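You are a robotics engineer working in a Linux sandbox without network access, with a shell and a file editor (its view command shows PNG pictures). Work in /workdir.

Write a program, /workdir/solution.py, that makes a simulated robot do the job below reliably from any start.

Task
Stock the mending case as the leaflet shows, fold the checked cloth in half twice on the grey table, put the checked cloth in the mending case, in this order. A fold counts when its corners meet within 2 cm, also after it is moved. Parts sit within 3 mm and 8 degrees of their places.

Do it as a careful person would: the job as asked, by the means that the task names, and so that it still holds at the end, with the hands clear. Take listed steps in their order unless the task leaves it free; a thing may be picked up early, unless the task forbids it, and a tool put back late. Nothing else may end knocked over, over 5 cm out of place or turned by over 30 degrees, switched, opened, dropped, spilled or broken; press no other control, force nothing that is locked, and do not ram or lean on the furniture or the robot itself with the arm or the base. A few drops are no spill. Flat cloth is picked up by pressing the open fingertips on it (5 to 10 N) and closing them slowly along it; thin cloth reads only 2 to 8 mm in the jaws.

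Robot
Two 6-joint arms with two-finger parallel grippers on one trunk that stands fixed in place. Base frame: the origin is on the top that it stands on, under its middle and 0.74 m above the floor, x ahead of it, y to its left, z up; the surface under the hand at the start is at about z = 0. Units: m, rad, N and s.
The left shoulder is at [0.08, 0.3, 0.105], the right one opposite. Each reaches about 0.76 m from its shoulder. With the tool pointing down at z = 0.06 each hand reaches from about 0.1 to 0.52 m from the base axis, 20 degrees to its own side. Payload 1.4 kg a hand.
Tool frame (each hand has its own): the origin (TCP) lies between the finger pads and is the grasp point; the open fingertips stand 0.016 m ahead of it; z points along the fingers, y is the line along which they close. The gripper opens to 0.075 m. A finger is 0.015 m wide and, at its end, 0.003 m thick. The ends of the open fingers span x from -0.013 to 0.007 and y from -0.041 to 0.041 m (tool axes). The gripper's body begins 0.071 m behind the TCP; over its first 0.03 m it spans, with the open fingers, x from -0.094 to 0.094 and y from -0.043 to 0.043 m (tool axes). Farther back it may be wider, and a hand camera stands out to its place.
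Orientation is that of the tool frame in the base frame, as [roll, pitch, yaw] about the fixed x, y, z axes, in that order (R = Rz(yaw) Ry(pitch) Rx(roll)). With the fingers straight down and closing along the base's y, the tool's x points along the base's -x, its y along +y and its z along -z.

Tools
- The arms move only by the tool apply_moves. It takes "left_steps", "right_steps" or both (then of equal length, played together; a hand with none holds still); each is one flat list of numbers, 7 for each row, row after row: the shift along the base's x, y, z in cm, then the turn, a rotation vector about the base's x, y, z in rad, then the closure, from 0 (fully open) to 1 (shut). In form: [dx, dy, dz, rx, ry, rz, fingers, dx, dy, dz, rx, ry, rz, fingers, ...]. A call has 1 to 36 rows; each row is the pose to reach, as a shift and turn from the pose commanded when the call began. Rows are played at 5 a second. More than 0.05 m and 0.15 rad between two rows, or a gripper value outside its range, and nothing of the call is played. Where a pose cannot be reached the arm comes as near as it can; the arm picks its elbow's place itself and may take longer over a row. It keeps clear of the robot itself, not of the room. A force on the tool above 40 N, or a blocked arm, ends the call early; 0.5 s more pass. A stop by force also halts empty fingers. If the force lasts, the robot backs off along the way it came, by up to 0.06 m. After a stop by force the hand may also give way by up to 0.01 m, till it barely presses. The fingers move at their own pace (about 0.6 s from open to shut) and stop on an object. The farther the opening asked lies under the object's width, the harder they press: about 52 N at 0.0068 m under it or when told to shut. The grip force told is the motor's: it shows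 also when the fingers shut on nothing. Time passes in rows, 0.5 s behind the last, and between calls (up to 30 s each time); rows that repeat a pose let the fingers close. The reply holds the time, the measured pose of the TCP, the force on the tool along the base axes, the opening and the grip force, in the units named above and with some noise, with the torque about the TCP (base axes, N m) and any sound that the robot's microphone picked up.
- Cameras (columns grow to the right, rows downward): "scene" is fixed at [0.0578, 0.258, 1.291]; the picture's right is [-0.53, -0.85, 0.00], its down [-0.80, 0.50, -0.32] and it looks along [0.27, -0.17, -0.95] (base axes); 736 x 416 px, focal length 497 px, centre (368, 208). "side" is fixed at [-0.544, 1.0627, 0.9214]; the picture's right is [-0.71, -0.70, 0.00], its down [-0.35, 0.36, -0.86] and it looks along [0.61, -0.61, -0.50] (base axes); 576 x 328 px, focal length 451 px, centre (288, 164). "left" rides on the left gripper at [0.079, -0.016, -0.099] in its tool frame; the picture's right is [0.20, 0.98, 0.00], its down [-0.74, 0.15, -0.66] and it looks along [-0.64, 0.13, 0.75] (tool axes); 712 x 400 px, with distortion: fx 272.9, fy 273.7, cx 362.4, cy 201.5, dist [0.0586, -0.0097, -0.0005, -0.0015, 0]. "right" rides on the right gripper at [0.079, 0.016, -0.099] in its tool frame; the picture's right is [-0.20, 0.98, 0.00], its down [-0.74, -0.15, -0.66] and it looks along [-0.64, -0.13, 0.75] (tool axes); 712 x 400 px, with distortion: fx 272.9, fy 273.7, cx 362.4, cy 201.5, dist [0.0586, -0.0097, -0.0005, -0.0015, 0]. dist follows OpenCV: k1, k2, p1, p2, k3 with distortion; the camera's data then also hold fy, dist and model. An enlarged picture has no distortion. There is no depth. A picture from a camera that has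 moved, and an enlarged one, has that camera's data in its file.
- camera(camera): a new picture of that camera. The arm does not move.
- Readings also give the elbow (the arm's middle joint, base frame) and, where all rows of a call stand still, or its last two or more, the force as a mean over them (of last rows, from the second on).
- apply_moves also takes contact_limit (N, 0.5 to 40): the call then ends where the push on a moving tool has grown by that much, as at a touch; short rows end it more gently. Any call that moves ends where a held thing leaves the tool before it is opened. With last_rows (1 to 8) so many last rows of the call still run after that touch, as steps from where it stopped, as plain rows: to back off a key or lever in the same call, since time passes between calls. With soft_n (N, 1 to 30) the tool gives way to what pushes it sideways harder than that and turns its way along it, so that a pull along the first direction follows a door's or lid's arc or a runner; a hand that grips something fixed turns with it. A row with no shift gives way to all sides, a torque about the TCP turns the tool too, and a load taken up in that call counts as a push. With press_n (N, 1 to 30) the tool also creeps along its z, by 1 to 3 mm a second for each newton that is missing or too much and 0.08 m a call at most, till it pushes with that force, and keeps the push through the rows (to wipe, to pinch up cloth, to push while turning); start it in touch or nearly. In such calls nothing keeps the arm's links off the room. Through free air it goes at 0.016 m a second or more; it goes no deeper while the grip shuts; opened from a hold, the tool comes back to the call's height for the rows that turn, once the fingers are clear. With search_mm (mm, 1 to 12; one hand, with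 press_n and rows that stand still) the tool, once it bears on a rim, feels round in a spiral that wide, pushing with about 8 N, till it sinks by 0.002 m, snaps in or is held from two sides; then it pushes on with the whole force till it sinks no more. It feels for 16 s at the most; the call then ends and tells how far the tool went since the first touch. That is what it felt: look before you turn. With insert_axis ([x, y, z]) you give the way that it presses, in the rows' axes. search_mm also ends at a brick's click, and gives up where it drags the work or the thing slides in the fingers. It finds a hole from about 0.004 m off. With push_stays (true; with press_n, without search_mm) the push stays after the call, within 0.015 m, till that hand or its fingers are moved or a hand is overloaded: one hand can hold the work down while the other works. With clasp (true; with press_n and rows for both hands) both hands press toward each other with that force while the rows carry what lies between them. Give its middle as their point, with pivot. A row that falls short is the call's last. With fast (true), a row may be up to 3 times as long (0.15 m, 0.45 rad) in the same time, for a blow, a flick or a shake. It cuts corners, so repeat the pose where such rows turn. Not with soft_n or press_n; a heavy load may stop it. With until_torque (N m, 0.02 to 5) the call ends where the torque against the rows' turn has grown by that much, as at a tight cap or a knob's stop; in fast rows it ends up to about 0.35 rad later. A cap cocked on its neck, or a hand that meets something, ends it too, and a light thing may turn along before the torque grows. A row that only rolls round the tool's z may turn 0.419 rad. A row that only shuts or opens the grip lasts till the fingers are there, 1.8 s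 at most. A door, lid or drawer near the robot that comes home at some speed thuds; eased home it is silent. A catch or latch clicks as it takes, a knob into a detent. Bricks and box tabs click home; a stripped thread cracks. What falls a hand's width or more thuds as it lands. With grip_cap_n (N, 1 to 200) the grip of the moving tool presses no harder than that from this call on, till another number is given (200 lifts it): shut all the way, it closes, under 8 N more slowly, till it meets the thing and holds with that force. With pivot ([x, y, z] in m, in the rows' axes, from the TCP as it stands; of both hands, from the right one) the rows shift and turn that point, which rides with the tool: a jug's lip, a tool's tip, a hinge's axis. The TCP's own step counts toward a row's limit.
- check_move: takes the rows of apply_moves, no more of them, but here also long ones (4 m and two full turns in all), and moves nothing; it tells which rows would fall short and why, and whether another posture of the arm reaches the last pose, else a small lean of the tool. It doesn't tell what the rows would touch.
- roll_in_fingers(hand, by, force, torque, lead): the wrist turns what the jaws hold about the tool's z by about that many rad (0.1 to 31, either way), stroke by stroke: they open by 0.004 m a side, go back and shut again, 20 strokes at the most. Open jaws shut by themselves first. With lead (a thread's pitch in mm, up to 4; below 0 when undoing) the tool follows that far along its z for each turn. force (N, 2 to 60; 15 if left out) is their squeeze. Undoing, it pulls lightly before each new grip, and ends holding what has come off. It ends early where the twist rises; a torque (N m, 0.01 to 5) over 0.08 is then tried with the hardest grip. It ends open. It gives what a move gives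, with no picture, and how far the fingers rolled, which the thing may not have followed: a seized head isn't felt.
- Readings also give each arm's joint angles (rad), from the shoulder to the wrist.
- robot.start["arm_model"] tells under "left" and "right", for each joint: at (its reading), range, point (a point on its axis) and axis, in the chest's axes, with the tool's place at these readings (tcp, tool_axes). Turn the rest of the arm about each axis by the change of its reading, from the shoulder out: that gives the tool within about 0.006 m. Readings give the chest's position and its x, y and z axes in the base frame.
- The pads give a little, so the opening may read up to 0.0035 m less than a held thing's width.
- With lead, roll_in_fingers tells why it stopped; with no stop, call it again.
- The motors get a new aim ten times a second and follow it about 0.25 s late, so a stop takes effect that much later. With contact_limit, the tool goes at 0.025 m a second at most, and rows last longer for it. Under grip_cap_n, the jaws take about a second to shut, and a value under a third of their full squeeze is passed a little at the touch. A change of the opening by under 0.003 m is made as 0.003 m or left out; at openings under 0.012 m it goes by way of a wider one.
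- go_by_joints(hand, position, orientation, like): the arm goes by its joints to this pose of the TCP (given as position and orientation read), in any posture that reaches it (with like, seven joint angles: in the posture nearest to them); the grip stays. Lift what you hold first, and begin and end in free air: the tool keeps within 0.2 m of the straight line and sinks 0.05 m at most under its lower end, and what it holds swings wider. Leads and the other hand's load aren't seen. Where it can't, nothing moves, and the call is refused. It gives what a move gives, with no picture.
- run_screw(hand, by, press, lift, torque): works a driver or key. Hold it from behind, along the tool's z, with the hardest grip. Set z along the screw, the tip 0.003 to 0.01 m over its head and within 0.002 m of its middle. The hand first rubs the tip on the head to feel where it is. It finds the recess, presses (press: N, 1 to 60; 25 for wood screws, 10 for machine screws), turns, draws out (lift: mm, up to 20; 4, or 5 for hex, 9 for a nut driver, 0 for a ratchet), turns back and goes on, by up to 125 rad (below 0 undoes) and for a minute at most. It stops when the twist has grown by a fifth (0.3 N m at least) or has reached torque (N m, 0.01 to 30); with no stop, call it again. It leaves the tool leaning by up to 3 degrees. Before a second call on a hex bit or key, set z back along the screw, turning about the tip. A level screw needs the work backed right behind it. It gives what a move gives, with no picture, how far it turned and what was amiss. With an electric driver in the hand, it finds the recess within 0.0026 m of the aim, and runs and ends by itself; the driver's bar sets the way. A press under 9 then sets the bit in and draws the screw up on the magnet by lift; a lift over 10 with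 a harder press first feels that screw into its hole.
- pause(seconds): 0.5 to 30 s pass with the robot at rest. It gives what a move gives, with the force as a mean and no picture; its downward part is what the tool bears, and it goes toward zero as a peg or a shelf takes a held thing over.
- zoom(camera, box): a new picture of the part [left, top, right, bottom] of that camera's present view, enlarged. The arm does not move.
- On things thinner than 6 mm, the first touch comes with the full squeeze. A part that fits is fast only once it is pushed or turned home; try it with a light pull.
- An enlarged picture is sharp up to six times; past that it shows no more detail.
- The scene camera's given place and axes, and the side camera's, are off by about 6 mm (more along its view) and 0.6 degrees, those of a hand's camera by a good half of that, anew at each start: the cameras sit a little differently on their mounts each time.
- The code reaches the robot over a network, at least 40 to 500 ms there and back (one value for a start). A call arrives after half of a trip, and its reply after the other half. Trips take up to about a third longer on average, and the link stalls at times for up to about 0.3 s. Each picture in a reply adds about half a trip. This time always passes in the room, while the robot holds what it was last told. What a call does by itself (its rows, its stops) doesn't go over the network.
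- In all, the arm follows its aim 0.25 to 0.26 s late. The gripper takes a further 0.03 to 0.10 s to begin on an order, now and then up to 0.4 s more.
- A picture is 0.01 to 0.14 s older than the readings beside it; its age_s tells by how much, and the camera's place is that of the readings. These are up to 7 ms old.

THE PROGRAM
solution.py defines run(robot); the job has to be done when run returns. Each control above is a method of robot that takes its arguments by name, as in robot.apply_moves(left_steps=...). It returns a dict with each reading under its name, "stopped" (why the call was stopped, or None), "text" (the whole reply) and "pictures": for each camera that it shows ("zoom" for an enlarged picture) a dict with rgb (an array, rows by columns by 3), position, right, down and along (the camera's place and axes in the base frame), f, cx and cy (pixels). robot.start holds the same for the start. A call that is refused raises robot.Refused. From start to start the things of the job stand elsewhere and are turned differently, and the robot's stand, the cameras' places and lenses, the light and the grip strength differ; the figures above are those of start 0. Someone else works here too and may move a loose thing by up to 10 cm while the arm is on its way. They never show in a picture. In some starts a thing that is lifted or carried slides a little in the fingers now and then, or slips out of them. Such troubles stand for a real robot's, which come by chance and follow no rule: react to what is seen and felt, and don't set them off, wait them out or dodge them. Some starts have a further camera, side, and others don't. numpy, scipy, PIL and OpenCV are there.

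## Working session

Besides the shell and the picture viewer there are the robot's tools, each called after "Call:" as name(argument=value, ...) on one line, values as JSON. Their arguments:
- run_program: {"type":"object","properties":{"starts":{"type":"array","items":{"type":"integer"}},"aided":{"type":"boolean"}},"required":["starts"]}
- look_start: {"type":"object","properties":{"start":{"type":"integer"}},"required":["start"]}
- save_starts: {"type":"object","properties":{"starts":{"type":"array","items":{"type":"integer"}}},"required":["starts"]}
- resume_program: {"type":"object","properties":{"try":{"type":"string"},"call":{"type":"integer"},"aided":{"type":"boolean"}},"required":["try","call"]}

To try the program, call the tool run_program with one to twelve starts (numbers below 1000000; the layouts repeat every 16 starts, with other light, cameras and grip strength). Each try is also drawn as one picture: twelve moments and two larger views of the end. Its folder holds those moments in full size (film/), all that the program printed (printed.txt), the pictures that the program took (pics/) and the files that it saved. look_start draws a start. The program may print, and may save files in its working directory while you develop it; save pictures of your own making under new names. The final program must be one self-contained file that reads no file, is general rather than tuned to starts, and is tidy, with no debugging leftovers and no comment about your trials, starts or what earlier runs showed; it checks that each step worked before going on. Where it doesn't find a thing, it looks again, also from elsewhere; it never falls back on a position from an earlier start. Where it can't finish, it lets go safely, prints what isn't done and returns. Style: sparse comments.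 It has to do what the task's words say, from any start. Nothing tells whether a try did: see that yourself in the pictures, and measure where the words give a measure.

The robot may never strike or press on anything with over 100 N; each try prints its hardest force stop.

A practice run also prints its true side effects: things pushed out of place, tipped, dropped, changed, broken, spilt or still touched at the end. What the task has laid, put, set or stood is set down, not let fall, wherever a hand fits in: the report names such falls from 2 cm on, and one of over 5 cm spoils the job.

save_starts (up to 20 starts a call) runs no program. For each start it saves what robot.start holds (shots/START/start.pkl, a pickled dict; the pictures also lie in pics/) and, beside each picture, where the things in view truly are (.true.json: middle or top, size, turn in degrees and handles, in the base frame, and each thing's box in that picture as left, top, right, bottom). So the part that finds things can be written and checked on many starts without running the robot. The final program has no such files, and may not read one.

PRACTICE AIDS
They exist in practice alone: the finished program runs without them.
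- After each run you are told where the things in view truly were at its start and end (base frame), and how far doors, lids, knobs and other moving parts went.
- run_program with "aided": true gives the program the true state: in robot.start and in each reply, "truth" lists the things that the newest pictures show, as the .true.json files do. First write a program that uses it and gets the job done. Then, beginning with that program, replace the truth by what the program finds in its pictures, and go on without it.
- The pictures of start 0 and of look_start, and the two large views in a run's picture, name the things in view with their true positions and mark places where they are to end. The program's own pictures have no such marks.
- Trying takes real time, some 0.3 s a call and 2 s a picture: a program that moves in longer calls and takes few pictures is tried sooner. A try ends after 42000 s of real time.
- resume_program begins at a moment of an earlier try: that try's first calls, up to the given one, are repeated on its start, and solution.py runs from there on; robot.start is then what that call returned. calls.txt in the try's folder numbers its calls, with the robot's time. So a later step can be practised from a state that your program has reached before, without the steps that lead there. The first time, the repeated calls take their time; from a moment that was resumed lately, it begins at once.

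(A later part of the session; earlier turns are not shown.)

Call:
run_program(starts=[320,321,322,323,324,325,326,327,328,329,330,331], aided=true)

```text
start 320: the program ran to its end; ended at 925 s after 694 calls; force stops 0; side effects: none; picture: runs/165_start320/film.png
truly, at the start (base frame, m): cotton spool middle [0.608, -0.289, 0.017], turned -85.0 degrees; cotton spool middle [0.57, -0.341, 0.017], turned -99.0 degrees; cotton spool middle [0.171, -0.197, 0.017], turned 55.0 degrees; cotton spool middle [0.337, -0.315, 0.017], turned 88.0 degrees; cotton spool middle [0.617, -0.213, 0.017], turned -111.0 degrees; pin pot middle [0.293, -0.381, 0.013], turned 149.0 degrees; thimble middle [0.333, -0.47, 0.011], turned -112.0 degrees; needle tube middle [0.398, -0.299, 0.031], turned 33.0 degrees; tape measure middle [0.475, -0.467, 0.008], turned -158.0 degrees; checked cloth middle [0.386, 0.232, 0.001], its own corners [[0.227, 0.417, 0.002], [0.205, 0.084, 0.001], [0.536, 0.055, 0.001], [0.559, 0.388, 0.001]], 100% lying open; grey table top [0.348, 0.08, 0.0], turned -90.0 degrees; mending case top [0.441, -0.142, 0.005], turned -90.0 degrees; mending case middle [0.398, -0.142, 0.017], turned -90.0 degrees; mending kit leaflet middle [0.647, 0.203, 0.143], turned -90.0 degrees
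truly, at the end (base frame, m): cotton spool middle [0.261, -0.052, 0.028], turned -13.0 degrees; cotton spool middle [0.262, -0.097, 0.028], turned -22.0 degrees; cotton spool middle [0.261, -0.142, 0.028], turned 33.0 degrees; cotton spool middle [0.262, -0.187, 0.028], turned 91.0 degrees; cotton spool middle [0.261, -0.232, 0.028], turned -136.0 degrees; pin pot middle [0.301, -0.159, 0.018], turned 175.0 degrees; thimble middle [0.303, -0.051, 0.022], turned -113.0 degrees; needle tube middle [0.303, -0.1, 0.036], turned 72.0 degrees; tape measure middle [0.302, -0.226, 0.013], turned -104.0 degrees; checked cloth middle [0.461, -0.146, 0.01], its own corners [[0.393, -0.055, 0.014], [0.387, -0.065, 0.007], [0.397, -0.058, 0.007], [0.388, -0.06, 0.016]], 27% lying open; grey table top [0.348, 0.08, 0.0], turned -90.0 degrees; mending case top [0.441, -0.142, 0.005], turned -90.0 degrees
Done.

start 321: the program ran to its end; ended at 993 s after 645 calls; force stops 0; side effects: none; picture: runs/165_start321/film.png
truly, at the start (base frame, m): cotton spool middle [0.13, -0.549, 0.017], turned 121.0 degrees; cotton spool middle [0.202, -0.575, 0.017], turned -163.0 degrees; cotton spool middle [0.37, -0.457, 0.017], turned -91.0 degrees; cotton spool middle [0.022, -0.419, 0.017], turned 75.0 degrees; cotton spool middle [0.473, -0.537, 0.017], turned 107.0 degrees; pin pot middle [0.28, -0.479, 0.013], turned 41.0 degrees; thimble middle [0.557, -0.437, 0.011], turned 62.0 degrees; needle tube middle [0.431, -0.588, 0.031], turned 64.0 degrees; tape measure middle [0.617, -0.387, 0.008], turned 70.0 degrees; checked cloth middle [0.334, 0.078, 0.001], its own corners [[0.124, 0.201, 0.002], [0.21, -0.121, 0.001], [0.533, -0.041, 0.001],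 [0.446, 0.281, 0.001]], 100% lying open; grey table top [0.298, -0.07, 0.0], turned -90.0 degrees; mending case top [0.391, -0.292, 0.005], turned -90.0 degrees; mending case middle [0.348, -0.292, 0.017], turned -90.0 degrees; mending kit leaflet middle [0.614, 0.014, 0.143], turned -91.0 degrees
truly, at the end (base frame, m): cotton spool middle [0.211, -0.247, 0.028], turned -32.0 degrees; cotton spool middle [0.21, -0.292, 0.028], turned -84.0 degrees; cotton spool middle [0.21, -0.337, 0.028], turned 166.0 degrees; cotton spool middle [0.21, -0.382, 0.028], turned 153.0 degrees; pin pot middle [0.252, -0.307, 0.018], turned 82.0 degrees; thimble middle [0.254, -0.202, 0.022], turned 84.0 degrees; needle tube middle [0.252, -0.25, 0.036], turned 105.0 degrees; tape measure middle [0.253, -0.376, 0.013], turned 102.0 degrees; checked cloth middle [0.41, -0.297, 0.009], its own corners [[0.341, -0.219, 0.018], [0.34, -0.209, 0.006], [0.341, -0.202, 0.008], [0.342, -0.208, 0.02]], 28% lying open; grey table top [0.298, -0.07, 0.0], turned -90.0 degrees; mending case top [0.391, -0.292, 0.005], turned -90.0 degrees
Done.

start 322: the program ran to its end; ended at 34 s after 17 calls; force stops 0; side effects: none; picture: runs/165_start322/film.png
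truly, at the start (base frame, m): cotton spool middle [0.306, -0.59, 0.017], turned 42.0 degrees; cotton spool middle [0.118, -0.582, 0.017], turned -128.0 degrees; cotton spool middle [0.396, -0.587, 0.017], turned -150.0 degrees; cotton spool middle [-0.015, -0.398, 0.017], turned 23.0 degrees; cotton spool middle [0.114, -0.524, 0.017], turned 66.0 degrees; pin pot middle [0.403, -0.642, 0.013], turned 72.0 degrees; thimble middle [0.24, -0.616, 0.011], turned 137.0 degrees; needle tube middle [0.537, -0.478, 0.031], turned -17.0 degrees; tape measure middle [0.127, -0.659, 0.008], turned 171.0 degrees; checked cloth middle [0.277, -0.04, 0.001], its own corners [[0.059, 0.07, 0.002], [0.166, -0.246, 0.001], [0.483, -0.146, 0.001], [0.377, 0.17, 0.001]], 100% lying open; grey table top [0.298, -0.17, 0.0], turned -90.0 degrees; mending case top [0.391, -0.392, 0.005], turned -90.0 degrees; mending case middle [0.348, -0.392, 0.017], turned -90.0 degrees; mending kit leaflet middle [0.613, -0.023, 0.143], turned -88.0 degrees
truly, at the end (base frame, m): cotton spool middle [0.306, -0.59, 0.017], turned 42.0 degrees; cotton spool middle [0.118, -0.582, 0.017], turned -128.0 degrees; cotton spool middle [0.396, -0.587, 0.017], turned -150.0 degrees; cotton spool middle [-0.015, -0.398, 0.017], turned 23.0 degrees; cotton spool middle [0.114, -0.524, 0.017], turned 66.0 degrees; pin pot middle [0.403, -0.642, 0.013], turned 72.0 degrees; thimble middle [0.24, -0.616, 0.011], turned 137.0 degrees; needle tube middle [0.537, -0.478, 0.031], turned -17.0 degrees; tape measure middle [0.127, -0.659, 0.008], turned 171.0 degrees; checked cloth middle [0.277, -0.04, 0.001], its own corners [[0.059, 0.07, 0.002], [0.166, -0.246, 0.001], [0.483, -0.146, 0.001], [0.377,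 0.17, 0.001]], 100% lying open; grey table top [0.298, -0.17, 0.0], turned -90.0 degrees; mending case top [0.391, -0.392, 0.005], turned -90.0 degrees; mending kit leaflet middle [0.613, -0.023, 0.143], turned -88.0 degrees; mending case middle [0.348, -0.392, 0.017], turned -90.0 degrees
Not done: stock the case, fold the cloth twice, put the cloth in the case (the mending case was not found)

start 323: the program ran to its end; ended at 950 s after 652 calls; force stops 0; side effects: none; picture: runs/165_start323/film.png
truly, at the start (base frame, m): cotton spool middle [0.429, -0.584, 0.017], turned 102.0 degrees; cotton spool middle [0.557, -0.492, 0.017], turned -61.0 degrees; cotton spool middle [0.473, -0.566, 0.017], turned -85.0 degrees; cotton spool middle [-0.007, -0.446, 0.017], turned 120.0 degrees; cotton spool middle [0.31, -0.71, 0.017], turned 102.0 degrees; pin pot middle [0.603, -0.441, 0.013], turned -161.0 degrees; thimble middle [0.214, -0.69, 0.011], turned 23.0 degrees; needle tube middle [0.584, -0.56, 0.031], turned -131.0 degrees; tape measure middle [0.243, -0.606, 0.008], turned 13.0 degrees; checked cloth middle [0.323, -0.017, 0.001], its own corners [[0.105, 0.092, 0.002], [0.213, -0.224, 0.001], [0.529, -0.122, 0.001], [0.421, 0.194, 0.001]], 100% lying open; grey table top [0.298, -0.17, 0.0], turned -90.0 degrees; mending case top [0.391, -0.392, 0.005], turned -90.0 degrees; mending kit leaflet middle [0.614, 0.011, 0.143], turned -91.0 degrees; mending case middle [0.348, -0.392, 0.017], turned -90.0 degrees
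truly, at the end (base frame, m): cotton spool middle [0.211, -0.302, 0.028], turned -163.0 degrees; cotton spool middle [0.211, -0.347, 0.028], turned -121.0 degrees; cotton spool middle [0.212, -0.392, 0.028], turned -124.0 degrees; cotton spool middle [0.211, -0.437, 0.028], turned 170.0 degrees; cotton spool middle [0.211, -0.483, 0.028], turned 131.0 degrees; pin pot middle [0.252, -0.408, 0.018], turned -132.0 degrees; thimble middle [0.253, -0.301, 0.022], turned 24.0 degrees; needle tube middle [0.253, -0.35, 0.036], turned -141.0 degrees; tape measure middle [0.252, -0.476, 0.013], turned -84.0 degrees; checked cloth middle [0.41, -0.394, 0.01], its own corners [[0.354, -0.302, 0.021], [0.34, -0.311, 0.006], [0.342, -0.303, 0.007], [0.348, -0.299, 0.02]], 27% lying open; grey table top [0.298, -0.17, 0.0], turned -90.0 degrees; mending case top [0.391, -0.392, 0.005], turned -90.0 degrees; mending kit leaflet middle [0.614, 0.011, 0.143], turned -91.0 degrees; mending case middle [0.348, -0.392, 0.017], turned -90.0 degrees
Done.

start 324: the program ran to its end; ended at 3 s after 4 calls; force stops 0; side effects: none; picture: runs/165_start324/film.png
truly, at the start (base frame, m): cotton spool middle [0.238, -0.55, 0.017], turned -22.0 degrees; cotton spool middle [0.297, -0.564, 0.017], turned -26.0 degrees; cotton spool middle [0.179, -0.671, 0.017], turned -90.0 degrees; cotton spool middle [0.074, -0.525, 0.017], turned -172.0 degrees; cotton spool middle [0.421, -0.557, 0.017], turned 168.0 degrees; pin pot middle [0.36, -0.617, 0.013], turned -133.0 degrees; thimble middle [0.366, -0.712, 0.011], turned -142.0 degrees; needle tube middle [0.007, -0.447, 0.031], turned -57.0 degrees; tape measure middle [0.113, -0.59, 0.008], turned 7.0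 degrees; checked cloth middle [0.284, -0.082, 0.001], its own corners [[0.092, 0.068, 0.002], [0.136, -0.263, 0.001], [0.466, -0.226, 0.001], [0.423, 0.105, 0.001]], 100% lying open; grey table top [0.298, -0.17, 0.0], turned -90.0 degrees; mending case top [0.391, -0.392, 0.005], turned -90.0 degrees; mending case middle [0.348, -0.392, 0.017], turned -90.0 degrees; mending kit leaflet middle [0.611, -0.083, 0.143], turned -89.0 degrees
truly, at the end (base frame, m): cotton spool middle [0.238, -0.55, 0.017], turned -22.0 degrees; cotton spool middle [0.297, -0.564, 0.017], turned -26.0 degrees; cotton spool middle [0.179, -0.671, 0.017], turned -90.0 degrees; cotton spool middle [0.074, -0.525, 0.017], turned -172.0 degrees; cotton spool middle [0.421, -0.557, 0.017], turned 168.0 degrees; pin pot middle [0.36, -0.617, 0.013], turned -133.0 degrees; thimble middle [0.366, -0.712, 0.011], turned -142.0 degrees; needle tube middle [0.007, -0.447, 0.031], turned -57.0 degrees; tape measure middle [0.113, -0.59, 0.008], turned 7.0 degrees; checked cloth middle [0.284, -0.082, 0.001], its own corners [[0.092, 0.068, 0.002], [0.136, -0.263, 0.001], [0.466, -0.226, 0.001], [0.423, 0.105, 0.001]], 100% lying open; grey table top [0.298, -0.17, 0.0], turned -90.0 degrees; mending case top [0.391, -0.392, 0.005], turned -90.0 degrees; mending case middle [0.348, -0.392, 0.017], turned -90.0 degrees; mending kit leaflet middle [0.611, -0.083, 0.143], turned -89.0 degrees
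Not done: stock the case, fold the cloth twice, put the cloth in the case (the right arm cannot get there)

start 325: the program ran to its end; ended at 966 s after 689 calls; force stops 0; side effects: none; picture: runs/165_start325/film.png
truly, at the start (base frame, m): cotton spool middle [0.391, -0.34, 0.017], turned 119.0 degrees; cotton spool middle [0.42, -0.41, 0.017], turned 96.0 degrees; cotton spool middle [0.271, -0.38, 0.017], turned 52.0 degrees; cotton spool middle [0.318, -0.478, 0.017], turned -21.0 degrees; cotton spool middle [0.153, -0.262, 0.017], turned 86.0 degrees; pin pot middle [0.335, -0.321, 0.013], turned 126.0 degrees; thimble middle [0.583, -0.333, 0.011], turned 71.0 degrees; needle tube middle [0.445, -0.316, 0.031], turned 153.0 degrees; tape measure middle [0.223, -0.44, 0.008], turned 131.0 degrees; checked cloth middle [0.365, 0.21, 0.001], its own corners [[0.146, 0.317, 0.002], [0.257, 0.003, 0.001], [0.572, 0.107, 0.001], [0.461, 0.422, 0.001]], 100% lying open; grey table top [0.348, 0.08, 0.0], turned -90.0 degrees; mending case top [0.441, -0.142, 0.005], turned -90.0 degrees; mending case middle [0.398, -0.142, 0.017], turned -90.0 degrees; mending kit leaflet middle [0.662, 0.301, 0.143], turned -94.0 degrees
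truly, at the end (base frame, m): cotton spool middle [0.26, -0.052, 0.028], turned -154.0 degrees; cotton spool middle [0.261, -0.097, 0.028], turned -174.0 degrees; cotton spool middle [0.261, -0.141, 0.028], turned 67.0 degrees; cotton spool middle [0.261, -0.186, 0.028], turned -36.0 degrees; cotton spool middle [0.261, -0.232, 0.028], turned 118.0 degrees; pin pot middle [0.302, -0.157, 0.018], turned 133.0 degrees; thimble middle [0.304, -0.052, 0.022], turned 114.0 degrees; needle tube middle [0.303, -0.099, 0.036], turned -164.0 degrees; tape measure middle [0.302, -0.226, 0.013], turned -175.0 degrees; checked cloth middle [0.452, -0.15, 0.011], its own corners [[0.371, -0.067, 0.018], [0.372, -0.076, 0.007], [0.38, -0.071, 0.007], [0.376, -0.068, 0.015]], 25% lying open; grey table top [0.348, 0.08, 0.0], turned -90.0 degrees; mending case top [0.441, -0.142, 0.005], turned -90.0 degrees
Done.

start 326: the program ran to its end; ended at 975 s after 672 calls; force stops 0; side effects: none; picture: runs/165_start326/film.png
truly, at the start (base frame, m): cotton spool middle [0.381, -0.362, 0.017], turned -148.0 degrees; cotton spool middle [0.199, -0.219, 0.017], turned 176.0 degrees; cotton spool middle [0.358, -0.48, 0.017], turned -150.0 degrees; cotton spool middle [0.137, -0.377, 0.017], turned 28.0 degrees; cotton spool middle [0.444, -0.449, 0.017], turned 179.0 degrees; pin pot middle [0.237, -0.303, 0.013], turned 19.0 degrees; thimble middle [0.129, -0.243, 0.011], turned -41.0 degrees; needle tube middle [0.496, -0.3, 0.031], turned -67.0 degrees; tape measure middle [0.555, -0.318, 0.008], turned -37.0 degrees; checked cloth middle [0.4, 0.235, 0.001], its own corners [[0.222, 0.401, 0.002], [0.237, 0.067, 0.001], [0.569, 0.076, 0.001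], [0.554, 0.409, 0.001]], 100% lying open; grey table top [0.348, 0.08, 0.0], turned -90.0 degrees; mending case top [0.441, -0.142, 0.005], turned -90.0 degrees; mending case middle [0.398, -0.142, 0.017], turned -90.0 degrees; mending kit leaflet middle [0.666, 0.253, 0.143], turned -89.0 degrees
truly, at the end (base frame, m): cotton spool middle [0.261, -0.1, 0.028], turned -68.0 degrees; cotton spool middle [0.251, -0.144, 0.028], turned -134.0 degrees; cotton spool middle [0.243, -0.189, 0.028], turned -176.0 degrees; cotton spool middle [0.233, -0.233, 0.028], turned 29.0 degrees; cotton spool middle [0.223, -0.277, 0.028], turned -152.0 degrees; pin pot middle [0.279, -0.213, 0.018], turned 40.0 degrees; thimble middle [0.302, -0.109, 0.022], turned 79.0 degrees; needle tube middle [0.292, -0.156, 0.036], turned -39.0 degrees; tape measure middle [0.266, -0.28, 0.013], turned -46.0 degrees; checked cloth middle [0.455, -0.134, 0.015], its own corners [[0.391, -0.052, 0.009], [0.387, -0.056, 0.001], [0.392, -0.049, 0.001], [0.389, -0.046, 0.004]], 25% lying open; grey table top [0.348, 0.08, 0.0], turned -90.0 degrees; mending case top [0.418, -0.226, 0.005], turned -102.0 degrees; mending kit leaflet middle [0.666, 0.253, 0.143], turned -89.0 degrees
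Done.

start 327: the program ran to its end; ended at 1274 s after 681 calls; force stops 0; side effects: none; picture: runs/165_start327/film.png
truly, at the start (base frame, m): cotton spool middle [0.441, -0.6, 0.017], turned -95.0 degrees; cotton spool middle [0.147, -0.521, 0.017], turned 120.0 degrees; cotton spool middle [0.236, -0.677, 0.017], turned 146.0 degrees; cotton spool middle [0.244, -0.601, 0.017], turned -98.0 degrees; cotton spool middle [0.414, -0.747, 0.017], turned 89.0 degrees; pin pot middle [0.501, -0.676, 0.013], turned -132.0 degrees; thimble middle [0.056, -0.623, 0.011], turned -115.0 degrees; needle tube middle [0.384, -0.668, 0.031], turned -120.0 degrees; tape measure middle [0.061, -0.472, 0.008], turned 27.0 degrees; checked cloth middle [0.305, -0.073, 0.001], its own corners [[0.126, 0.091, 0.002], [0.143, -0.242, 0.001], [0.476, -0.231, 0.001], [0.458, 0.102, 0.001]], 100% lying open; grey table top [0.298, -0.17, 0.0], turned -90.0 degrees; mending case top [0.391, -0.392, 0.005], turned -90.0 degrees; mending case middle [0.348, -0.392, 0.017], turned -90.0 degrees; mending kit leaflet middle [0.61, -0.077, 0.143], turned -88.0 degrees
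truly, at the end (base frame, m): cotton spool middle [0.211, -0.302, 0.028], turned -134.0 degrees; cotton spool middle [0.211, -0.347, 0.028], turned -97.0 degrees; cotton spool middle [0.21, -0.392, 0.028], turned 154.0 degrees; cotton spool middle [0.211, -0.437, 0.028], turned -172.0 degrees; cotton spool middle [0.211, -0.482, 0.028], turned 158.0 degrees; pin pot middle [0.253, -0.408, 0.018], turned -72.0 degrees; thimble middle [0.254, -0.302, 0.022], turned 10.0 degrees; needle tube middle [0.253, -0.35, 0.036], turned -104.0 degrees; tape measure middle [0.253, -0.476, 0.013], turned -23.0 degrees; checked cloth middle [0.408, -0.402, 0.01], its own corners [[0.346, -0.32, 0.017], [0.339, -0.312, 0.006], [0.342, -0.305, 0.007], [0.344, -0.311, 0.018]], 27% lying open; grey table top [0.298, -0.17, 0.0], turned -90.0 degrees; mending case top [0.391, -0.392, 0.005], turned -90.0 degrees
Done.

start 328: the program ran to its end; ended at 1141 s after 718 calls; force stops 0; side effects: none; picture: runs/165_start328/film.png
truly, at the start (base frame, m): cotton spool middle [0.224, -0.436, 0.017], turned 161.0 degrees; cotton spool middle [0.141, -0.548, 0.017], turned 29.0 degrees; cotton spool middle [0.245, -0.538, 0.017], turned 99.0 degrees; cotton spool middle [0.599, -0.375, 0.017], turned 159.0 degrees; cotton spool middle [0.349, -0.529, 0.017], turned -36.0 degrees; pin pot middle [0.399, -0.422, 0.013], turned 82.0 degrees; thimble middle [0.494, -0.403, 0.011], turned -43.0 degrees; needle tube middle [0.197, -0.478, 0.031], turned 24.0 degrees; tape measure middle [0.031, -0.447, 0.008], turned 172.0 degrees; checked cloth middle [0.335, 0.129, 0.001], its own corners [[0.145, 0.28, 0.002], [0.186, -0.051, 0.001], [0.516, -0.016, 0.001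], [0.475, 0.315, 0.001]], 100% lying open; grey table top [0.298, -0.02, 0.0], turned -90.0 degrees; mending case top [0.391, -0.242, 0.005], turned -90.0 degrees; mending kit leaflet middle [0.611, 0.156, 0.143], turned -86.0 degrees; mending case middle [0.348, -0.242, 0.017], turned -90.0 degrees
truly, at the end (base frame, m): cotton spool middle [0.211, -0.152, 0.028], turned -82.0 degrees; cotton spool middle [0.212, -0.197, 0.028], turned 102.0 degrees; cotton spool middle [0.211, -0.242, 0.028], turned 138.0 degrees; cotton spool middle [0.211, -0.287, 0.028], turned 92.0 degrees; cotton spool middle [0.211, -0.332, 0.028], turned 37.0 degrees; pin pot middle [0.253, -0.258, 0.018], turned 100.0 degrees; thimble middle [0.254, -0.152, 0.022], turned -9.0 degrees; needle tube middle [0.253, -0.2, 0.036], turned 110.0 degrees; tape measure middle [0.252, -0.326, 0.013], turned -71.0 degrees; checked cloth middle [0.404, -0.241, 0.01], its own corners [[0.324, -0.167, 0.016], [0.323, -0.171, 0.006], [0.325, -0.162, 0.006], [0.333, -0.15, 0.021]], 26% lying open; grey table top [0.298, -0.02, 0.0], turned -90.0 degrees; mending case top [0.391, -0.242, 0.005], turned -90.0 degrees; mending kit leaflet middle [0.611, 0.156, 0.143], turned -86.0 degrees; mending case middle [0.348, -0.242, 0.017], turned -90.0 degrees
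Done.

start 329: the program ran to its end; ended at 1010 s after 682 calls; force stops 0; side effects: none; picture: runs/165_start329/film.png
truly, at the start (base frame, m): cotton spool middle [0.367, -0.557, 0.017], turned -92.0 degrees; cotton spool middle [0.422, -0.606, 0.017], turned 103.0 degrees; cotton spool middle [0.454, -0.67, 0.017], turned 170.0 degrees; cotton spool middle [0.14, -0.508, 0.017], turned 2.0 degrees; cotton spool middle [0.188, -0.489, 0.017], turned 12.0 degrees; pin pot middle [0.661, -0.443, 0.013], turned 84.0 degrees; thimble middle [0.395, -0.515, 0.011], turned 91.0 degrees; needle tube middle [0.45, -0.559, 0.031], turned -173.0 degrees; tape measure middle [0.298, -0.525, 0.008], turned -175.0 degrees; checked cloth middle [0.336, 0.042, 0.001], its own corners [[0.105, 0.118, 0.002], [0.256, -0.179, 0.001], [0.555, -0.034, 0.001], [0.404, 0.264, 0.001]], 100% lying open; grey table top [0.348, -0.12, 0.0], turned -90.0 degrees; mending case top [0.441, -0.342, 0.005], turned -90.0 degrees; mending kit leaflet middle [0.66, 0.069, 0.143], turned -92.0 degrees; mending case middle [0.398, -0.342, 0.017], turned -90.0 degrees
truly, at the end (base frame, m): cotton spool middle [0.262, -0.252, 0.028], turned -51.0 degrees; cotton spool middle [0.262, -0.296, 0.028], turned 138.0 degrees; cotton spool middle [0.262, -0.342, 0.028], turned 173.0 degrees; cotton spool middle [0.261, -0.387, 0.028], turned 69.0 degrees; cotton spool middle [0.262, -0.432, 0.028], turned 23.0 degrees; pin pot middle [0.303, -0.358, 0.018], turned 119.0 degrees; thimble middle [0.303, -0.251, 0.022], turned 55.0 degrees; needle tube middle [0.303, -0.3, 0.036], turned -140.0 degrees; tape measure middle [0.303, -0.426, 0.013], turned -142.0 degrees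; checked cloth middle [0.446, -0.339, 0.01], its own corners [[0.365, -0.268, 0.02], [0.369, -0.266, 0.006], [0.373, -0.255, 0.006], [0.368, -0.255, 0.016]], 27% lying open; grey table top [0.348, -0.12, 0.0], turned -90.0 degrees; mending case top [0.441, -0.342, 0.005], turned -90.0 degrees; mending case middle [0.398, -0.342, 0.017], turned -90.0 degrees
Done.

start 330: the program ran to its end; ended at 1327 s after 735 calls; force stops 0; side effects: none; picture: runs/165_start330/film.png
truly, at the start (base frame, m): cotton spool middle [0.123, -0.439, 0.017], turned -124.0 degrees; cotton spool middle [0.41, -0.429, 0.017], turned -116.0 degrees; cotton spool middle [0.235, -0.405, 0.017], turned 1.0 degrees; cotton spool middle [0.623, -0.323, 0.017], turned -165.0 degrees; cotton spool middle [0.309, -0.442, 0.017], turned -82.0 degrees; pin pot middle [0.337, -0.519, 0.013], turned -90.0 degrees; thimble middle [0.503, -0.441, 0.011], turned 87.0 degrees; needle tube middle [0.338, -0.589, 0.031], turned 54.0 degrees; tape measure middle [0.554, -0.508, 0.008], turned -115.0 degrees; checked cloth middle [0.332, 0.099, 0.001], its own corners [[0.164, 0.275, 0.002], [0.159, -0.059, 0.001], [0.492, -0.07, 0.001], [0.496, 0.264, 0.001]], 100% lying open; grey table top [0.348, -0.02, 0.0], turned -90.0 degrees; mending case top [0.441, -0.242, 0.005], turned -90.0 degrees; mending kit leaflet middle [0.666, 0.09, 0.143], turned -88.0 degrees; mending case middle [0.398, -0.242, 0.017], turned -90.0 degrees
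truly, at the end (base frame, m): cotton spool middle [0.261, -0.151, 0.028], turned 53.0 degrees; cotton spool middle [0.261, -0.196, 0.028], turned -27.0 degrees; cotton spool middle [0.262, -0.242, 0.028], turned 23.0 degrees; cotton spool middle [0.261, -0.287, 0.028], turned -91.0 degrees; cotton spool middle [0.261, -0.331, 0.028], turned -60.0 degrees; pin pot middle [0.301, -0.258, 0.018], turned -62.0 degrees; thimble middle [0.303, -0.151, 0.022], turned 137.0 degrees; needle tube middle [0.303, -0.2, 0.036], turned 45.0 degrees; tape measure middle [0.302, -0.326, 0.013], turned -154.0 degrees; checked cloth middle [0.463, -0.254, 0.01], its own corners [[0.383, -0.18, 0.019], [0.385, -0.176, 0.006], [0.389, -0.169, 0.007], [0.384, -0.171, 0.017]], 27% lying open; grey table top [0.348, -0.02, 0.0], turned -90.0 degrees; mending case top [0.441, -0.242, 0.005], turned -90.0 degrees; mending kit leaflet middle [0.666, 0.09, 0.143], turned -88.0 degrees
Done.

start 331: the program ran to its end; ended at 968 s after 671 calls; force stops 0; side effects: none; picture: runs/165_start331/film.png
truly, at the start (base frame, m): cotton spool middle [0.531, -0.618, 0.017], turned 7.0 degrees; cotton spool middle [0.054, -0.442, 0.017], turned -139.0 degrees; cotton spool middle [0.25, -0.578, 0.017], turned -179.0 degrees; cotton spool middle [0.106, -0.578, 0.017], turned 72.0 degrees; cotton spool middle [0.043, -0.569, 0.017], turned -162.0 degrees; pin pot middle [0.345, -0.66, 0.013], turned -10.0 degrees; thimble middle [0.105, -0.484, 0.011], turned 62.0 degrees; needle tube middle [0.322, -0.599, 0.031], turned 141.0 degrees; tape measure middle [0.41, -0.603, 0.008], turned 149.0 degrees; checked cloth middle [0.322, -0.073, 0.001], its own corners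 [[0.147, 0.096, 0.002], [0.156, -0.238, 0.001], [0.489, -0.235, 0.001], [0.479, 0.099, 0.001]], 100% lying open; grey table top [0.298, -0.17, 0.0], turned -90.0 degrees; mending case top [0.391, -0.392, 0.005], turned -90.0 degrees; mending case middle [0.348, -0.392, 0.017], turned -90.0 degrees; mending kit leaflet middle [0.611, -0.036, 0.143], turned -88.0 degrees
truly, at the end (base frame, m): cotton spool middle [0.211, -0.302, 0.028], turned -32.0 degrees; cotton spool middle [0.212, -0.347, 0.028], turned 53.0 degrees; cotton spool middle [0.211, -0.392, 0.028], turned -172.0 degrees; cotton spool middle [0.211, -0.437, 0.028], turned 65.0 degrees; cotton spool middle [0.212, -0.482, 0.028], turned -85.0 degrees; pin pot middle [0.253, -0.408, 0.018], turned 18.0 degrees; thimble middle [0.253, -0.302, 0.022], turned 50.0 degrees; needle tube middle [0.253, -0.35, 0.036], turned 176.0 degrees; tape measure middle [0.252, -0.477, 0.013], turned 114.0 degrees; checked cloth middle [0.409, -0.398, 0.01], its own corners [[0.35, -0.31, 0.018], [0.343, -0.306, 0.006], [0.347, -0.303, 0.007], [0.347, -0.307, 0.017]], 27% lying open; grey table top [0.298, -0.17, 0.0], turned -90.0 degrees; mending case top [0.391, -0.392, 0.005], turned -90.0 degrees; mending case middle [0.348, -0.392, 0.017], turned -90.0 degrees; mending kit leaflet middle [0.611, -0.036, 0.143], turned -88.0 degrees
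Done.
```

```bash
cd /workdir; cat src/3_room.py; grep -n "def learn_room" -B45 -A75 src/6_stock.py src/5_robot.py | cut -d- -f3- | cut -c1-170; cat runs/165_start322/log.txt | cut -c1-200; cat runs/165_start324/log.txt | cut -c1-200
```

```text
# --------------------------------------------------------------- obstacles

def box_distance(points, low, high):
    beyond = np.maximum(np.subtract(low, points), points - high)
    return norm(np.maximum(beyond, 0)) + np.minimum(beyond.max(-1), 0)


def rod_distance(points, foot, axis, radius, length):
    along = (points - foot) @ axis
    aside = np.sqrt(np.maximum(((points - foot) ** 2).sum(-1) - along ** 2, 0)) - radius
    beyond = np.maximum(-along, along - length)
    return (np.hypot(np.maximum(aside, 0), np.maximum(beyond, 0))
            + np.minimum(np.maximum(aside, beyond), 0))


def body_distance(points):
    """Distance to the robot's fixed parts."""
    near = [rod_distance(points, np.array([-.015, 0, 0]), Z, .05, .1),
            rod_distance(points, np.array([-.015, 0, .05]), unit(Z - .15 * X), .04, .9)]
    near += [box_distance(points - flat(place(root)), [-.036, -.1, 0], [.036, .1, .075]) for root in ROOTS.values()]
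    return np.min(near, 0)


def self_clearance(side, joints, balls):
    """Room between a hand and the robot's body, its own shoulder and its upper arm."""
    frames = links(ROOTS[side], joints)
    shoulder = ROOTS[side] @ pose(0 * Z, rot(np.outer(joints[:, 0], Z)))
    points = [apply(frame, balls[:, :3]) for frame in
              (frames[3], inverse(shoulder) @ frames[3], inverse(frames[0]) @ frames[3])]
    near = [body_distance(points[0]),
            box_distance(points[1], [-.04, -.03, -.03], [.06, .03, .027]),
            box_distance(points[2], [-.044, -.026, -.03], [.044, .026, .264])]
    return (np.min(near, 0) - balls[:, 3]).min(-1)


def case_distance(points):
    """Distance to the case, for points in its frame."""
    mirrored = np.stack([points[..., 0], abs(points[..., 1]), points[..., 2]], -1)
    boxes = [([CASE_FRONT, -1, 0], [TRAY_FRONT, CASE_SIDE, BOARD]),
             ([TRAY_FRONT, -1, 0], [CASE_BACK, CASE_SIDE, TRAY_FLOOR]),
             ([TRAY_FRONT, -1, 0], [TRAY_FRONT + WALL, CASE_SIDE, WALL_TOP]),
             ([CASE_BACK - WALL, -1, 0], [CASE_BACK, CASE_SIDE, WALL_TOP]),
             ([TRAY_FRONT, CASE_SIDE - WALL, 0], [CASE_BACK, CASE_SIDE, WALL_TOP])]
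    radii = {'needle tube': .0115, 'thimble': .007, **dict.fromkeys(THREADS, .003)}
    return np.min([box_distance(mirrored, *box) for box in boxes]
                  + [rod_distance(points, flat(np.array(SEATS[name][:3])), Z, radius, SEATS[name][2])
                     for name, radius in radii.items()], 0)


TABLE_HALF = np.array([.4, .6, 0])
LEAFLET = np.array([[0, .21, 0], [0, -.21, 0], [.098, -.21, .285], [.098, .21, .285]])


def best_fitting(merit, *stages):
    """Grid search for x, y and yaw, each stage round the best of the one before."""
    best = np.zeros(3)
    for axes in stages:
        states = best + grid(*axes)
        merits = np.concatenate([merit(planar(some)) for some in np.array_split(states, 20)])
        best = states[merits.argmax()]
    return planar(best), merits.max()


def find_table(view):
    points, tangents = border(rectangle(-TABLE_HALF[0], TABLE_HALF[0], TABLE_HALF[1], 0), 50)

    def merit(frames):
        agreement, shown = alignment(view, apply(frames, points), tangents)
        return (agreement * shown).mean(1)
    return best_fitting(merit, (np.arange(.15, .4, .005), span(.26, .005), [0]),
                        (span(.006, .002), span(.006, .002), span(.015, .005)))


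def find_leaflet(view):
    points, tangents = border(LEAFLET, 14)
    inward = unit(np.cross(np.cross(tangents, LEAFLET.mean(0) - points), tangents))
    light = np.log(view.soft.mean(2) + 10)
    drawings = grid([.3], np.linspace(-.17, .17, 9), np.linspace(.04, .2, 5))
    drawings[:, 0] = drawings[:, 2] * LEAFLET[2, 0] / LEAFLET[2, 2]

    def merit(frames):
        inner, outer = (view.project(apply(frames, points + k * inward)) for k in (.004, -.008))
        step = np.clip((lookup(light, inner) - lookup(light, outer)) / .2, -1, 1)
        drawn = lookup(view.colour('wood') * view.free, view.project(apply(frames, drawings))).mean(1)
        return (step * view.shows(outer)).mean(1) + np.minimum(drawn, .25)
    return best_fitting(merit, (np.arange(.4, .7, .007), span(.6, .012), span(.3, .04)),
                        (span(.008, .002), span(.012, .002), span(.04, .01)))


class Room:
    """What stands where, as far as it has been seen."""

    def __init__(self):
        self.table = self.leaflet = self.case = None
        self.parts = []

    def on_table(self, points, margin=0.):
        return (abs(apply(inverse(self.table), points)) < TABLE_HALF - margin)[..., :2].all(-1)

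    def grounded(self, points):
        """The points let down onto the table or the case."""
        x, y, _ = np.moveaxis(apply(inverse(self.case), points), -1, 0)
        inside = (CASE_FRONT < x) & (x < CASE_BACK) & (abs(y) < CASE_SIDE)
        return flat(points) + np.multiply.outer(inside * np.where(x < TRAY_FRONT, BOARD, TRAY_FLOOR), Z)

    def far_distance(self, points):
        """Distance to the leaflet and to the walls that may stand behind and beside the table."""
        local = apply(inverse(self.table), points)
        walls = np.minimum(TABLE_HALF[0] - local[..., 0], TABLE_HALF[1] + .04 - abs(local[..., 1]))
        if self.leaflet is None:
            return walls
        local = apply(inverse(self.leaflet), points)
        slope = unit(LEAFLET[2] - LEAFLET[1])
        local[..., 0] = local[..., 0] * slope[2] - local[..., 2] * slope[0]
        return np.minimum(walls, box_distance(local, [0, -.21, -1], [.15, .21, .29]))

    def distance(self, points, without=None):
        near = self.far_distance(points)
        low = points[..., 2] < .12
        things = [part.distance(points[low]) for part in self.parts if part is not without]
        if self.case is not None:
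            things.append(case_distance(apply(inverse(self.case), points[low])))
        near[low] = np.min([near[low]] + things, 0)
        return near

    def in_sight(self, part, eyes):
        """From which places nothing stands before the part."""
        rays = part.middle + unit(eyes - part.middle)[:, None] * np.arange(.02, .16, .01)[:, None]
        return np.minimum(self.distance(rays, part), body_distance(rays)).min(1) > .008

    def free_spots(self, step):
        spots = self.grounded(apply(self.table, grid(span(TABLE_HALF[0], step), span(TABLE_HALF[1], step), [0])))
        above = spots + .004 * Z
        near = [self.far_distance(above), body_distance(above), case_distance(apply(inverse(self.case), above))]
        return spots[np.min(near, 0) > .002]
            for arm, stop in zip(ways, stops):
                rows[arm] += line(rows[arm][-1], stop, 1, PI, count)
        self.play({arm: (arm.leaning(tools[1:] + tools[-1:]), opening) for arm, tools in rows.items()})

    def look(self, points=None):
        """A view from the scene camera with the arms masked out."""
        screens = [ring(centre, radius, 10)[0] for arm in self.arms for centres, radii in [arm.bulk(arm.joints)]
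                   for centre, radius in zip(apply(inverse(self.scene.frame), centres), radii)]
        view, _ = self.scene.take(self.scene.frame, screens, points)
        keep(view, self.scene)  #D
        return view


def varied(arm, tools, seen):
    """The tool poses, first those whose posture differs most from the postures seen."""
    joints = backward(arm.root, tools)
    novelty = np.min([norm((joints - old) * [1.5, 1.5, 1, 1, 1.5, .45]) for old in seen], 0)
    return tools[np.argsort(.12 * arm.effort(tools) - novelty)]


def calibrate_on_case(arm, centre):
    """Calibrate an arm on views of the case, taken from all over the area round centre."""
    case, draw = arm.room.case, arm.rig.random.uniform
    board = apply(case, grid([0, .06], [-.1, 0, .1], [BOARD]))
    sightings, postures = [], []
    arm.set_opening(.015)
    for _ in range(22):
        places = centre + draw([-.15, -.18, .125 if len(sightings) < 3 else .105], [.15, .18, .19], (2500, 3))
        yaws = heading(board.mean(0) + .1 * arm.outward(centre) - places) + draw(-2, 2, 2500)
        tools = pose(places, rot(draw(-.4, .4, (2500, 3)) * [1, 1, 0]) @ hand_down(yaws, draw(-.3, .7, 2500)))
        tools = tools[arm.sees(tools, board).all(1)]
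        tools = tools[arm.clearance(tools) > .035]
        arm.go_to_any(varied(arm, tools, postures) if postures else tools[np.argsort(arm.effort(tools))])
        postures.append(arm.joints)
        view = arm.look(apply(case, rectangle(-.05, .3, .14, 0)) if len(sightings) > 2 else None)
        camera = fit_case(view, spot_case(view, case) if len(sightings) < 5 else case, .008)
        if camera is not None:
            sightings.append((arm.read_joints(), case @ camera))
            arm.calibrate(sightings)
        if len(sightings) == 11:
            break
    if len(sightings) < 5:
        raise Trouble(f'the {arm.side} hand does not see the case well enough')


src/5_robot.py:434:def learn_room(rig):
    """Find table, leaflet and case, and calibrate the scene camera and both arms on the case."""
    room = rig.room

    def find_furniture(view):
        (room.table, _), (leaflet, merit) = find_table(view), find_leaflet(view)
        room.leaflet = leaflet if merit > .35 else None
        dev('table', place(room.table), 'leaflet', place(leaflet), merit)  #D

    find_furniture(rig.look())
    for sideways in (-.25, 0, -.45, .25):
        area = grid(np.linspace(.18, .55, 8), sideways + span(.24, .04), [0])
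        for arm in rig.arms:
            arm.stand_aside(area)
        overview = rig.look()
        room.case = find_case(overview)
        if room.case is not None:
            break
    else:
        raise Trouble('the mending case was not found')
    from_scene = fit_case(rig.look(apply(room.case, rectangle(-.05, .32, .14, 0))), room.case, .006)
    if from_scene is not None:
        seen = rig.scene.frame @ inverse(from_scene)
        room.case = pose(place(room.case), rot(heading(seen[:3, 0]) * Z))
        overview.frame = rig.scene.frame = room.case @ from_scene
    find_furniture(overview)
    calibrate_on_case(rig.left, apply(room.case, [.06, .34, 0]))
    rig.left.stand_aside(grid(np.linspace(.1, .55, 8), np.linspace(-.4, .35, 12), [0]))
    calibrate_on_case(rig.right, apply(room.case, [.07, -.05, 0]))
    # So far all frames share the scene camera's error.
    error = np.mean([place(arm.root) - place(ROOTS[arm.side]) for arm in rig.arms], 0)
    for frame in (room.case, room.table, room.leaflet, rig.scene.frame, rig.left.root, rig.right.root):
        if frame is not None:
            frame[:2, 3] -= error[:2]


def follow_case(rig):
    """Look whether the case has been moved; if so, what it holds has moved with it."""
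    room = rig.room
    area = apply(room.case, grid(np.linspace(-.03, .3, 8), span(.14, .035), [0]))
    with suppress(Trouble):
        for arm in rig.arms:
            arm.stand_aside(area)
    view = rig.look(area + .8 * (area - area.mean(0)))
    camera = fit_case(view, room.case, .002, room.parts)
    if camera is None:
        shift, _ = best_fitting(lambda frames: case_likeness(view, room.case @ frames),
                                (span(.112, .007), span(.112, .007), span(.5, .05)), (span(.008, .002), span(.008, .002), span(.05, .01)))
        view.frame = room.case @ inverse(room.case @ shift) @ view.frame
        camera = fit_case(view, room.case, .006, room.parts)
    if camera is not None:
        seen = rig.scene.frame @ inverse(camera)
        motion = pose(flat(place(seen)), rot(heading(seen[:3, 0]) * Z)) @ inverse(room.case)
        dev('NOTE case moved', norm(apply(motion, area) - area).max() * 1000)  #D
        if norm(apply(motion, area) - area).max() > .006:
            for part in room.parts:
                if room.grounded(part.foot)[2] > 0:
                    part.foot = apply(motion, part.foot)
            room.case = motion @ room.case
    else: dev('NOTE case not fitted')  #D
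4 0s     view 0 scene learn_room
4 0s  table [ 0.292 -0.177  0.   ] leaflet [ 0.549 -0.024  0.   ] 1.1706
6 9s     move r 20  [ -33.9 -705.5  167.3] F [0.8, 0.6, 0.5] gap 0.075 0.0
7 9s     view 1 scene learn_room
7 9s  case likeness 0.438
9 15s     move l 14  [220.1 350.2 280.1] F [0.8, -1.6, 1.0] gap 0.075 0.1
10 15s     view 2 scene learn_room
10 15s  case likeness 0.4376
12 22s     move r 22  [ 475.5 -344.1  165.4] F [0.8, -1.1, 0.1] gap 0.075 0.2
13 27s     move r 22  [ 91.6 116.8 166.2] F [-0.4, -2.9, -0.8] gap 0.075 0.1
14 27s     view 3 scene learn_room
14 27s  case likeness 0.4422
16 33s     move r 19  [ 461.7 -173.6  160.4] F [0.0, 0.9, -1.4] gap 0.075 0.2
17 33s     view 4 scene learn_room
17 33s  case likeness 0.4387
17 33s  END ['stock the case, fold the cloth twice, put the cloth in the case (the mending case was not found)']
4 0s     view 0 scene learn_room
4 0s  table [ 0.31   0.075 -0.   ] leaflet [ 0.552 -0.088  0.   ] 1.1423
4 0s  END ['stock the case, fold the cloth twice, put the cloth in the case (the right arm cannot get there)']
```

```bash
cd /workdir && grep -n "^CASE_FRONT" src/2_vision.py; sed -n '/^CASE_FRONT/,$p' src/2_vision.py; sed -n '/def stand_aside/,/^    def [a-z_]*(self.*/p' src/5_robot.py; sed -n '/def go_to_any/,/^    def [a-z_]*(self.*/p' src/5_robot.py;  sed -n '/def travel/,/^    def [a-z_]*(self.*/p' src/5_robot.py; python3 -c "
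import cv2,numpy as np,glob
I=[cv2.resize(cv2.imread(f),(800,452)) for f in (sorted(glob.glob('runs/165_start322/pics/*zoom.png'))[1],sorted(glob.glob('runs/165_start324/pics/*zoom.png'))[0])]
cv2.imwrite('v/a.png',np.hstack(I))"
```

```text
188:CASE_FRONT, CASE_BACK, CASE_SIDE, TRAY_FRONT, WALL = -.023, .297, .117, .063, .006
CASE_FRONT, CASE_BACK, CASE_SIDE, TRAY_FRONT, WALL = -.023, .297, .117, .063, .006
TRAY_MIDDLE = np.array([.18, 0, TRAY_FLOOR])
THREADS = ('pink', 'orange', 'teal', 'brown', 'grey')
DISC_RGB = np.array([[165, 82, 110], [180, 95, 48], [52, 118, 112], [84, 56, 46], [88, 90, 90]])
WOOD_RGB = np.array([130, 93, 57])
# x, y, height of the mouth, height of the part's foot when home
SEATS = {name: (0, .09 - .045 * i, .034, BOARD) for i, name in enumerate(THREADS)}
SEATS.update({'pin pot': (.041, -.016, BOARD, .005), 'tape measure': (.041, -.084, BOARD, .005),
              'needle tube': (.042, .042, .023, .005), 'thimble': (.042, .09, .023, BOARD)})
HIDDEN_BELOW = {name: top if bottom < BOARD else 0 for name, (_, _, top, bottom) in SEATS.items()}


def case_marks():
    """Edges on the case: points, tangents, colour steps, the side that hides them, importance."""
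    marks = []

    def add(outline, step=0 * X, hidden_from=0 * X, main=False):
        marks.append(np.hstack([*outline, np.tile([*step, *hidden_from, main], (len(outline[0]), 1))]))

    for name, rgb in zip(THREADS, DISC_RGB):
        add(ring([0, SEATS[name][1], .0112], .01697, 48), WOOD_RGB - rgb, main=True)
        add(ring([0, SEATS[name][1], .034], .00185, 8))
    for name, radius, count in (('pin pot', .01435, 30), ('tape measure', .01835, 36),
                                ('needle tube', .0113, 20), ('needle tube', .0082, 20),
                                ('thimble', .0046, 12)):
        add(ring(SEATS[name][:3], radius, count))
    board, tray = rectangle(CASE_FRONT, .05, CASE_SIDE, BOARD), rectangle(TRAY_FRONT, CASE_BACK, CASE_SIDE, WALL_TOP)
    for corners, i, count in ((board, 3, 36), (board, 0, 12), (board, 2, 12), (tray, 0, 30), (tray, 1, 24), (tray, 2, 30)):
        points, tangents = stretch(corners[i], corners[i - 3], count)
        outward = np.cross(tangents[0], Z)
        add((points, tangents), [-1, 0, 1], outward, True)
        add((flat(points), tangents), [-1, 0, 1], -outward, True)
    add(stretch(tray[3], tray[0], 30), -np.ones(3))
    add(stretch(tray[3] + WALL * X, tray[0] + WALL * X, 30), np.ones(3))
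    return np.vstack(marks)


CASE_MARKS = case_marks()


def case_likeness(view, frames):
    """How well the picture's colours agree with a case at each of the frames."""
    def share(colour, points):
        pixels = view.project(apply(frames, points))
        return np.where(view.shows(pixels), lookup(view.colour(colour), pixels), .25).mean(1)

    discs = [share(name + ' disc', ring([0, SEATS[name][1], BOARD], .012, 6)[0]) for name in THREADS]
    inside = np.vstack([border(rectangle(-.019, .28, .112, BOARD), 7)[0],
                        grid([.021, .06], np.linspace(-.1, .1, 5), [BOARD])])
    wood = share('wood', inside) - share('wood', border(rectangle(-.04, .33, .15, BOARD), 5)[0])
    return np.average([*discs, wood], 0, [1, 1, 1, 1, .4, 2])


def find_case(view):
    """The case's rough frame anywhere on the table, or None."""
    spots = grid(np.arange(-.1, .75, .008), np.arange(-.85, .85, .008), [BOARD])
    pixels = view.project(spots)
    states = []
    for name in ('teal', 'pink'):
        strength = lookup(view.colour(name + ' disc'), pixels) * view.shows(pixels)
        for spot, yaw in product(spots[np.argsort(-strength)[:40]], span(PI, .07)):
            states.append(flat(spot - rot(yaw * Z) @ Y * SEATS[name][1]) + yaw * Z)
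    best = states[case_likeness(view, planar(np.array(states))).argmax()]
    frames = planar(best + grid(span(.012, .002), span(.012, .002), span(.08, .02)))
    merit = case_likeness(view, frames)
    dev('case likeness', merit.max())  #D
    return frames[merit.argmax()] if merit.max() > .45 else None


def spot_case(view, case):
    """The case's rough frame in a view whose own frame may be some degrees off."""
    def frames(changes):
        return pose(view.eye + changes[..., :3], rot(changes[..., 3:])) @ pose(-view.eye) @ case

    random = np.random.default_rng(0)
    changes = random.normal(0, np.repeat([.015, .06], 3), (6000, 6))
    for _ in range(7):
        best = changes[np.argsort(-case_likeness(view, frames(changes)))[:40]]
        changes = random.multivariate_normal(best.mean(0), 1.5 * np.cov(best.T), 1200)
    return frames(best.mean(0))


def fit_case(view, case, doubt=.004, blockers=()):
    """The camera's frame in the case's frame, fitted to the case's edges; None if they don't fit."""
    local = inverse(case) @ view.frame
    given, guess = view.frame, local.copy()
    marks = CASE_MARKS[((place(local) - CASE_MARKS[:, :3]) * CASE_MARKS[:, 9:12]).sum(1) <= 0]
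    for part in blockers:
        marks = marks[~part.hides(apply(case, marks[:, :3]), view.eye)]
    reaches = [r for r in (.012, .008, .005, .003) if r <= 2 * doubt] + [.002, .0012, .0008]
    for reach in reaches:
        used = marks[marks[:, 12] > 0] if reach > .002 else marks
        view.frame = local
        shown = view.shows(view.project(used[:, :3])).sum()
        found, pixels, across = view.edges(used[:, :3], used[:, 3:6], reach, used[:, 6:9])
        noise = max(.4, reach * np.median(view.scale(used[:, :3])) / 4)
        view.frame = given
        if found.sum() < 40:
            return None

        def misses(change):
            frame = nudged(local, change)
            miss = ((view.project(used[found, :3], frame) - pixels) * across).sum(1)
            return np.r_[miss / noise, (place(frame) - place(guess)) / doubt]
        fit = least_squares(misses, np.zeros(6), loss='cauchy', x_scale=.003, max_nfev=15)
        local = nudged(local, fit.x)
    good = (abs(fit.fun[:-3]) * noise < .8).sum()
    dev('case fit', good, shown, level=2)  #D
    return local if good > max(60, .62 * shown) else None
    def stand_aside(self, points):
        """Leave the scene camera's sight of the points, and the room above them."""
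        joints = np.array([[swing, *posture, 0, 0] for swing in span(1.8, .15) for posture in
                           ((-.5, .15, -.6), (-.9, .35, -.45), (-.3, -.3, -.7), (.1, .1, -.9))])
        tools = np.concatenate([[self.tool], forward(self.root, joints)])
        tools = tools[self.clearance(tools, held=self.held) > .03]
        eyes = place(self.rig.scene.frame), points.mean(0) + 9 * Z
        hidden = [sum(screened(points, eye, centres, radii + spare).mean() for eye, spare in zip(eyes, (.015, .08)))
                  for centres, radii in map(self.bulk, backward(self.root, tools))]
        tools = tools[np.argsort(np.array(hidden) + .002 * self.effort(tools))]
        if len(tools) and self.effort(tools[0]) > .01:
            self.go_to_any(tools)

    def calibrate(self, sightings):
    def go_to_any(self, tools):
        if not any(map(self.gets_to, tools[:8])):
            raise Trouble(f'the {self.side} arm cannot get there')

    def stand_aside(self, points):
    def travel(self, end, margin=.014):
        """Go to a pose through free air."""
        start = self.tool
        at_ends = self.clearance([start, end], held=self.held)
        at_ends = np.maximum(at_ends * (at_ends > -1), [-.06, -.01]) - .002
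        for stops in self.ways(start, end):
            if (self.clearance(stops[1:], held=self.held) < min(0, *at_ends)).any():
                continue
            way = self.sweep(stops)
            gone = np.r_[0, np.cumsum(norm(np.diff(place(way), axis=0)))]
            needed = np.minimum(margin, np.minimum(at_ends[0] + .15 * gone, at_ends[1] + .15 * (gone[-1] - gone)))
            if (self.clearance(way, held=self.held) >= needed)[gone > .004].all() and self.rig.allows({self: paced(way)}):
                return self.follow(paced(way))
        raise Trouble(f'the {self.side} arm has no free way')

    def steps(self, aims, openings):
```

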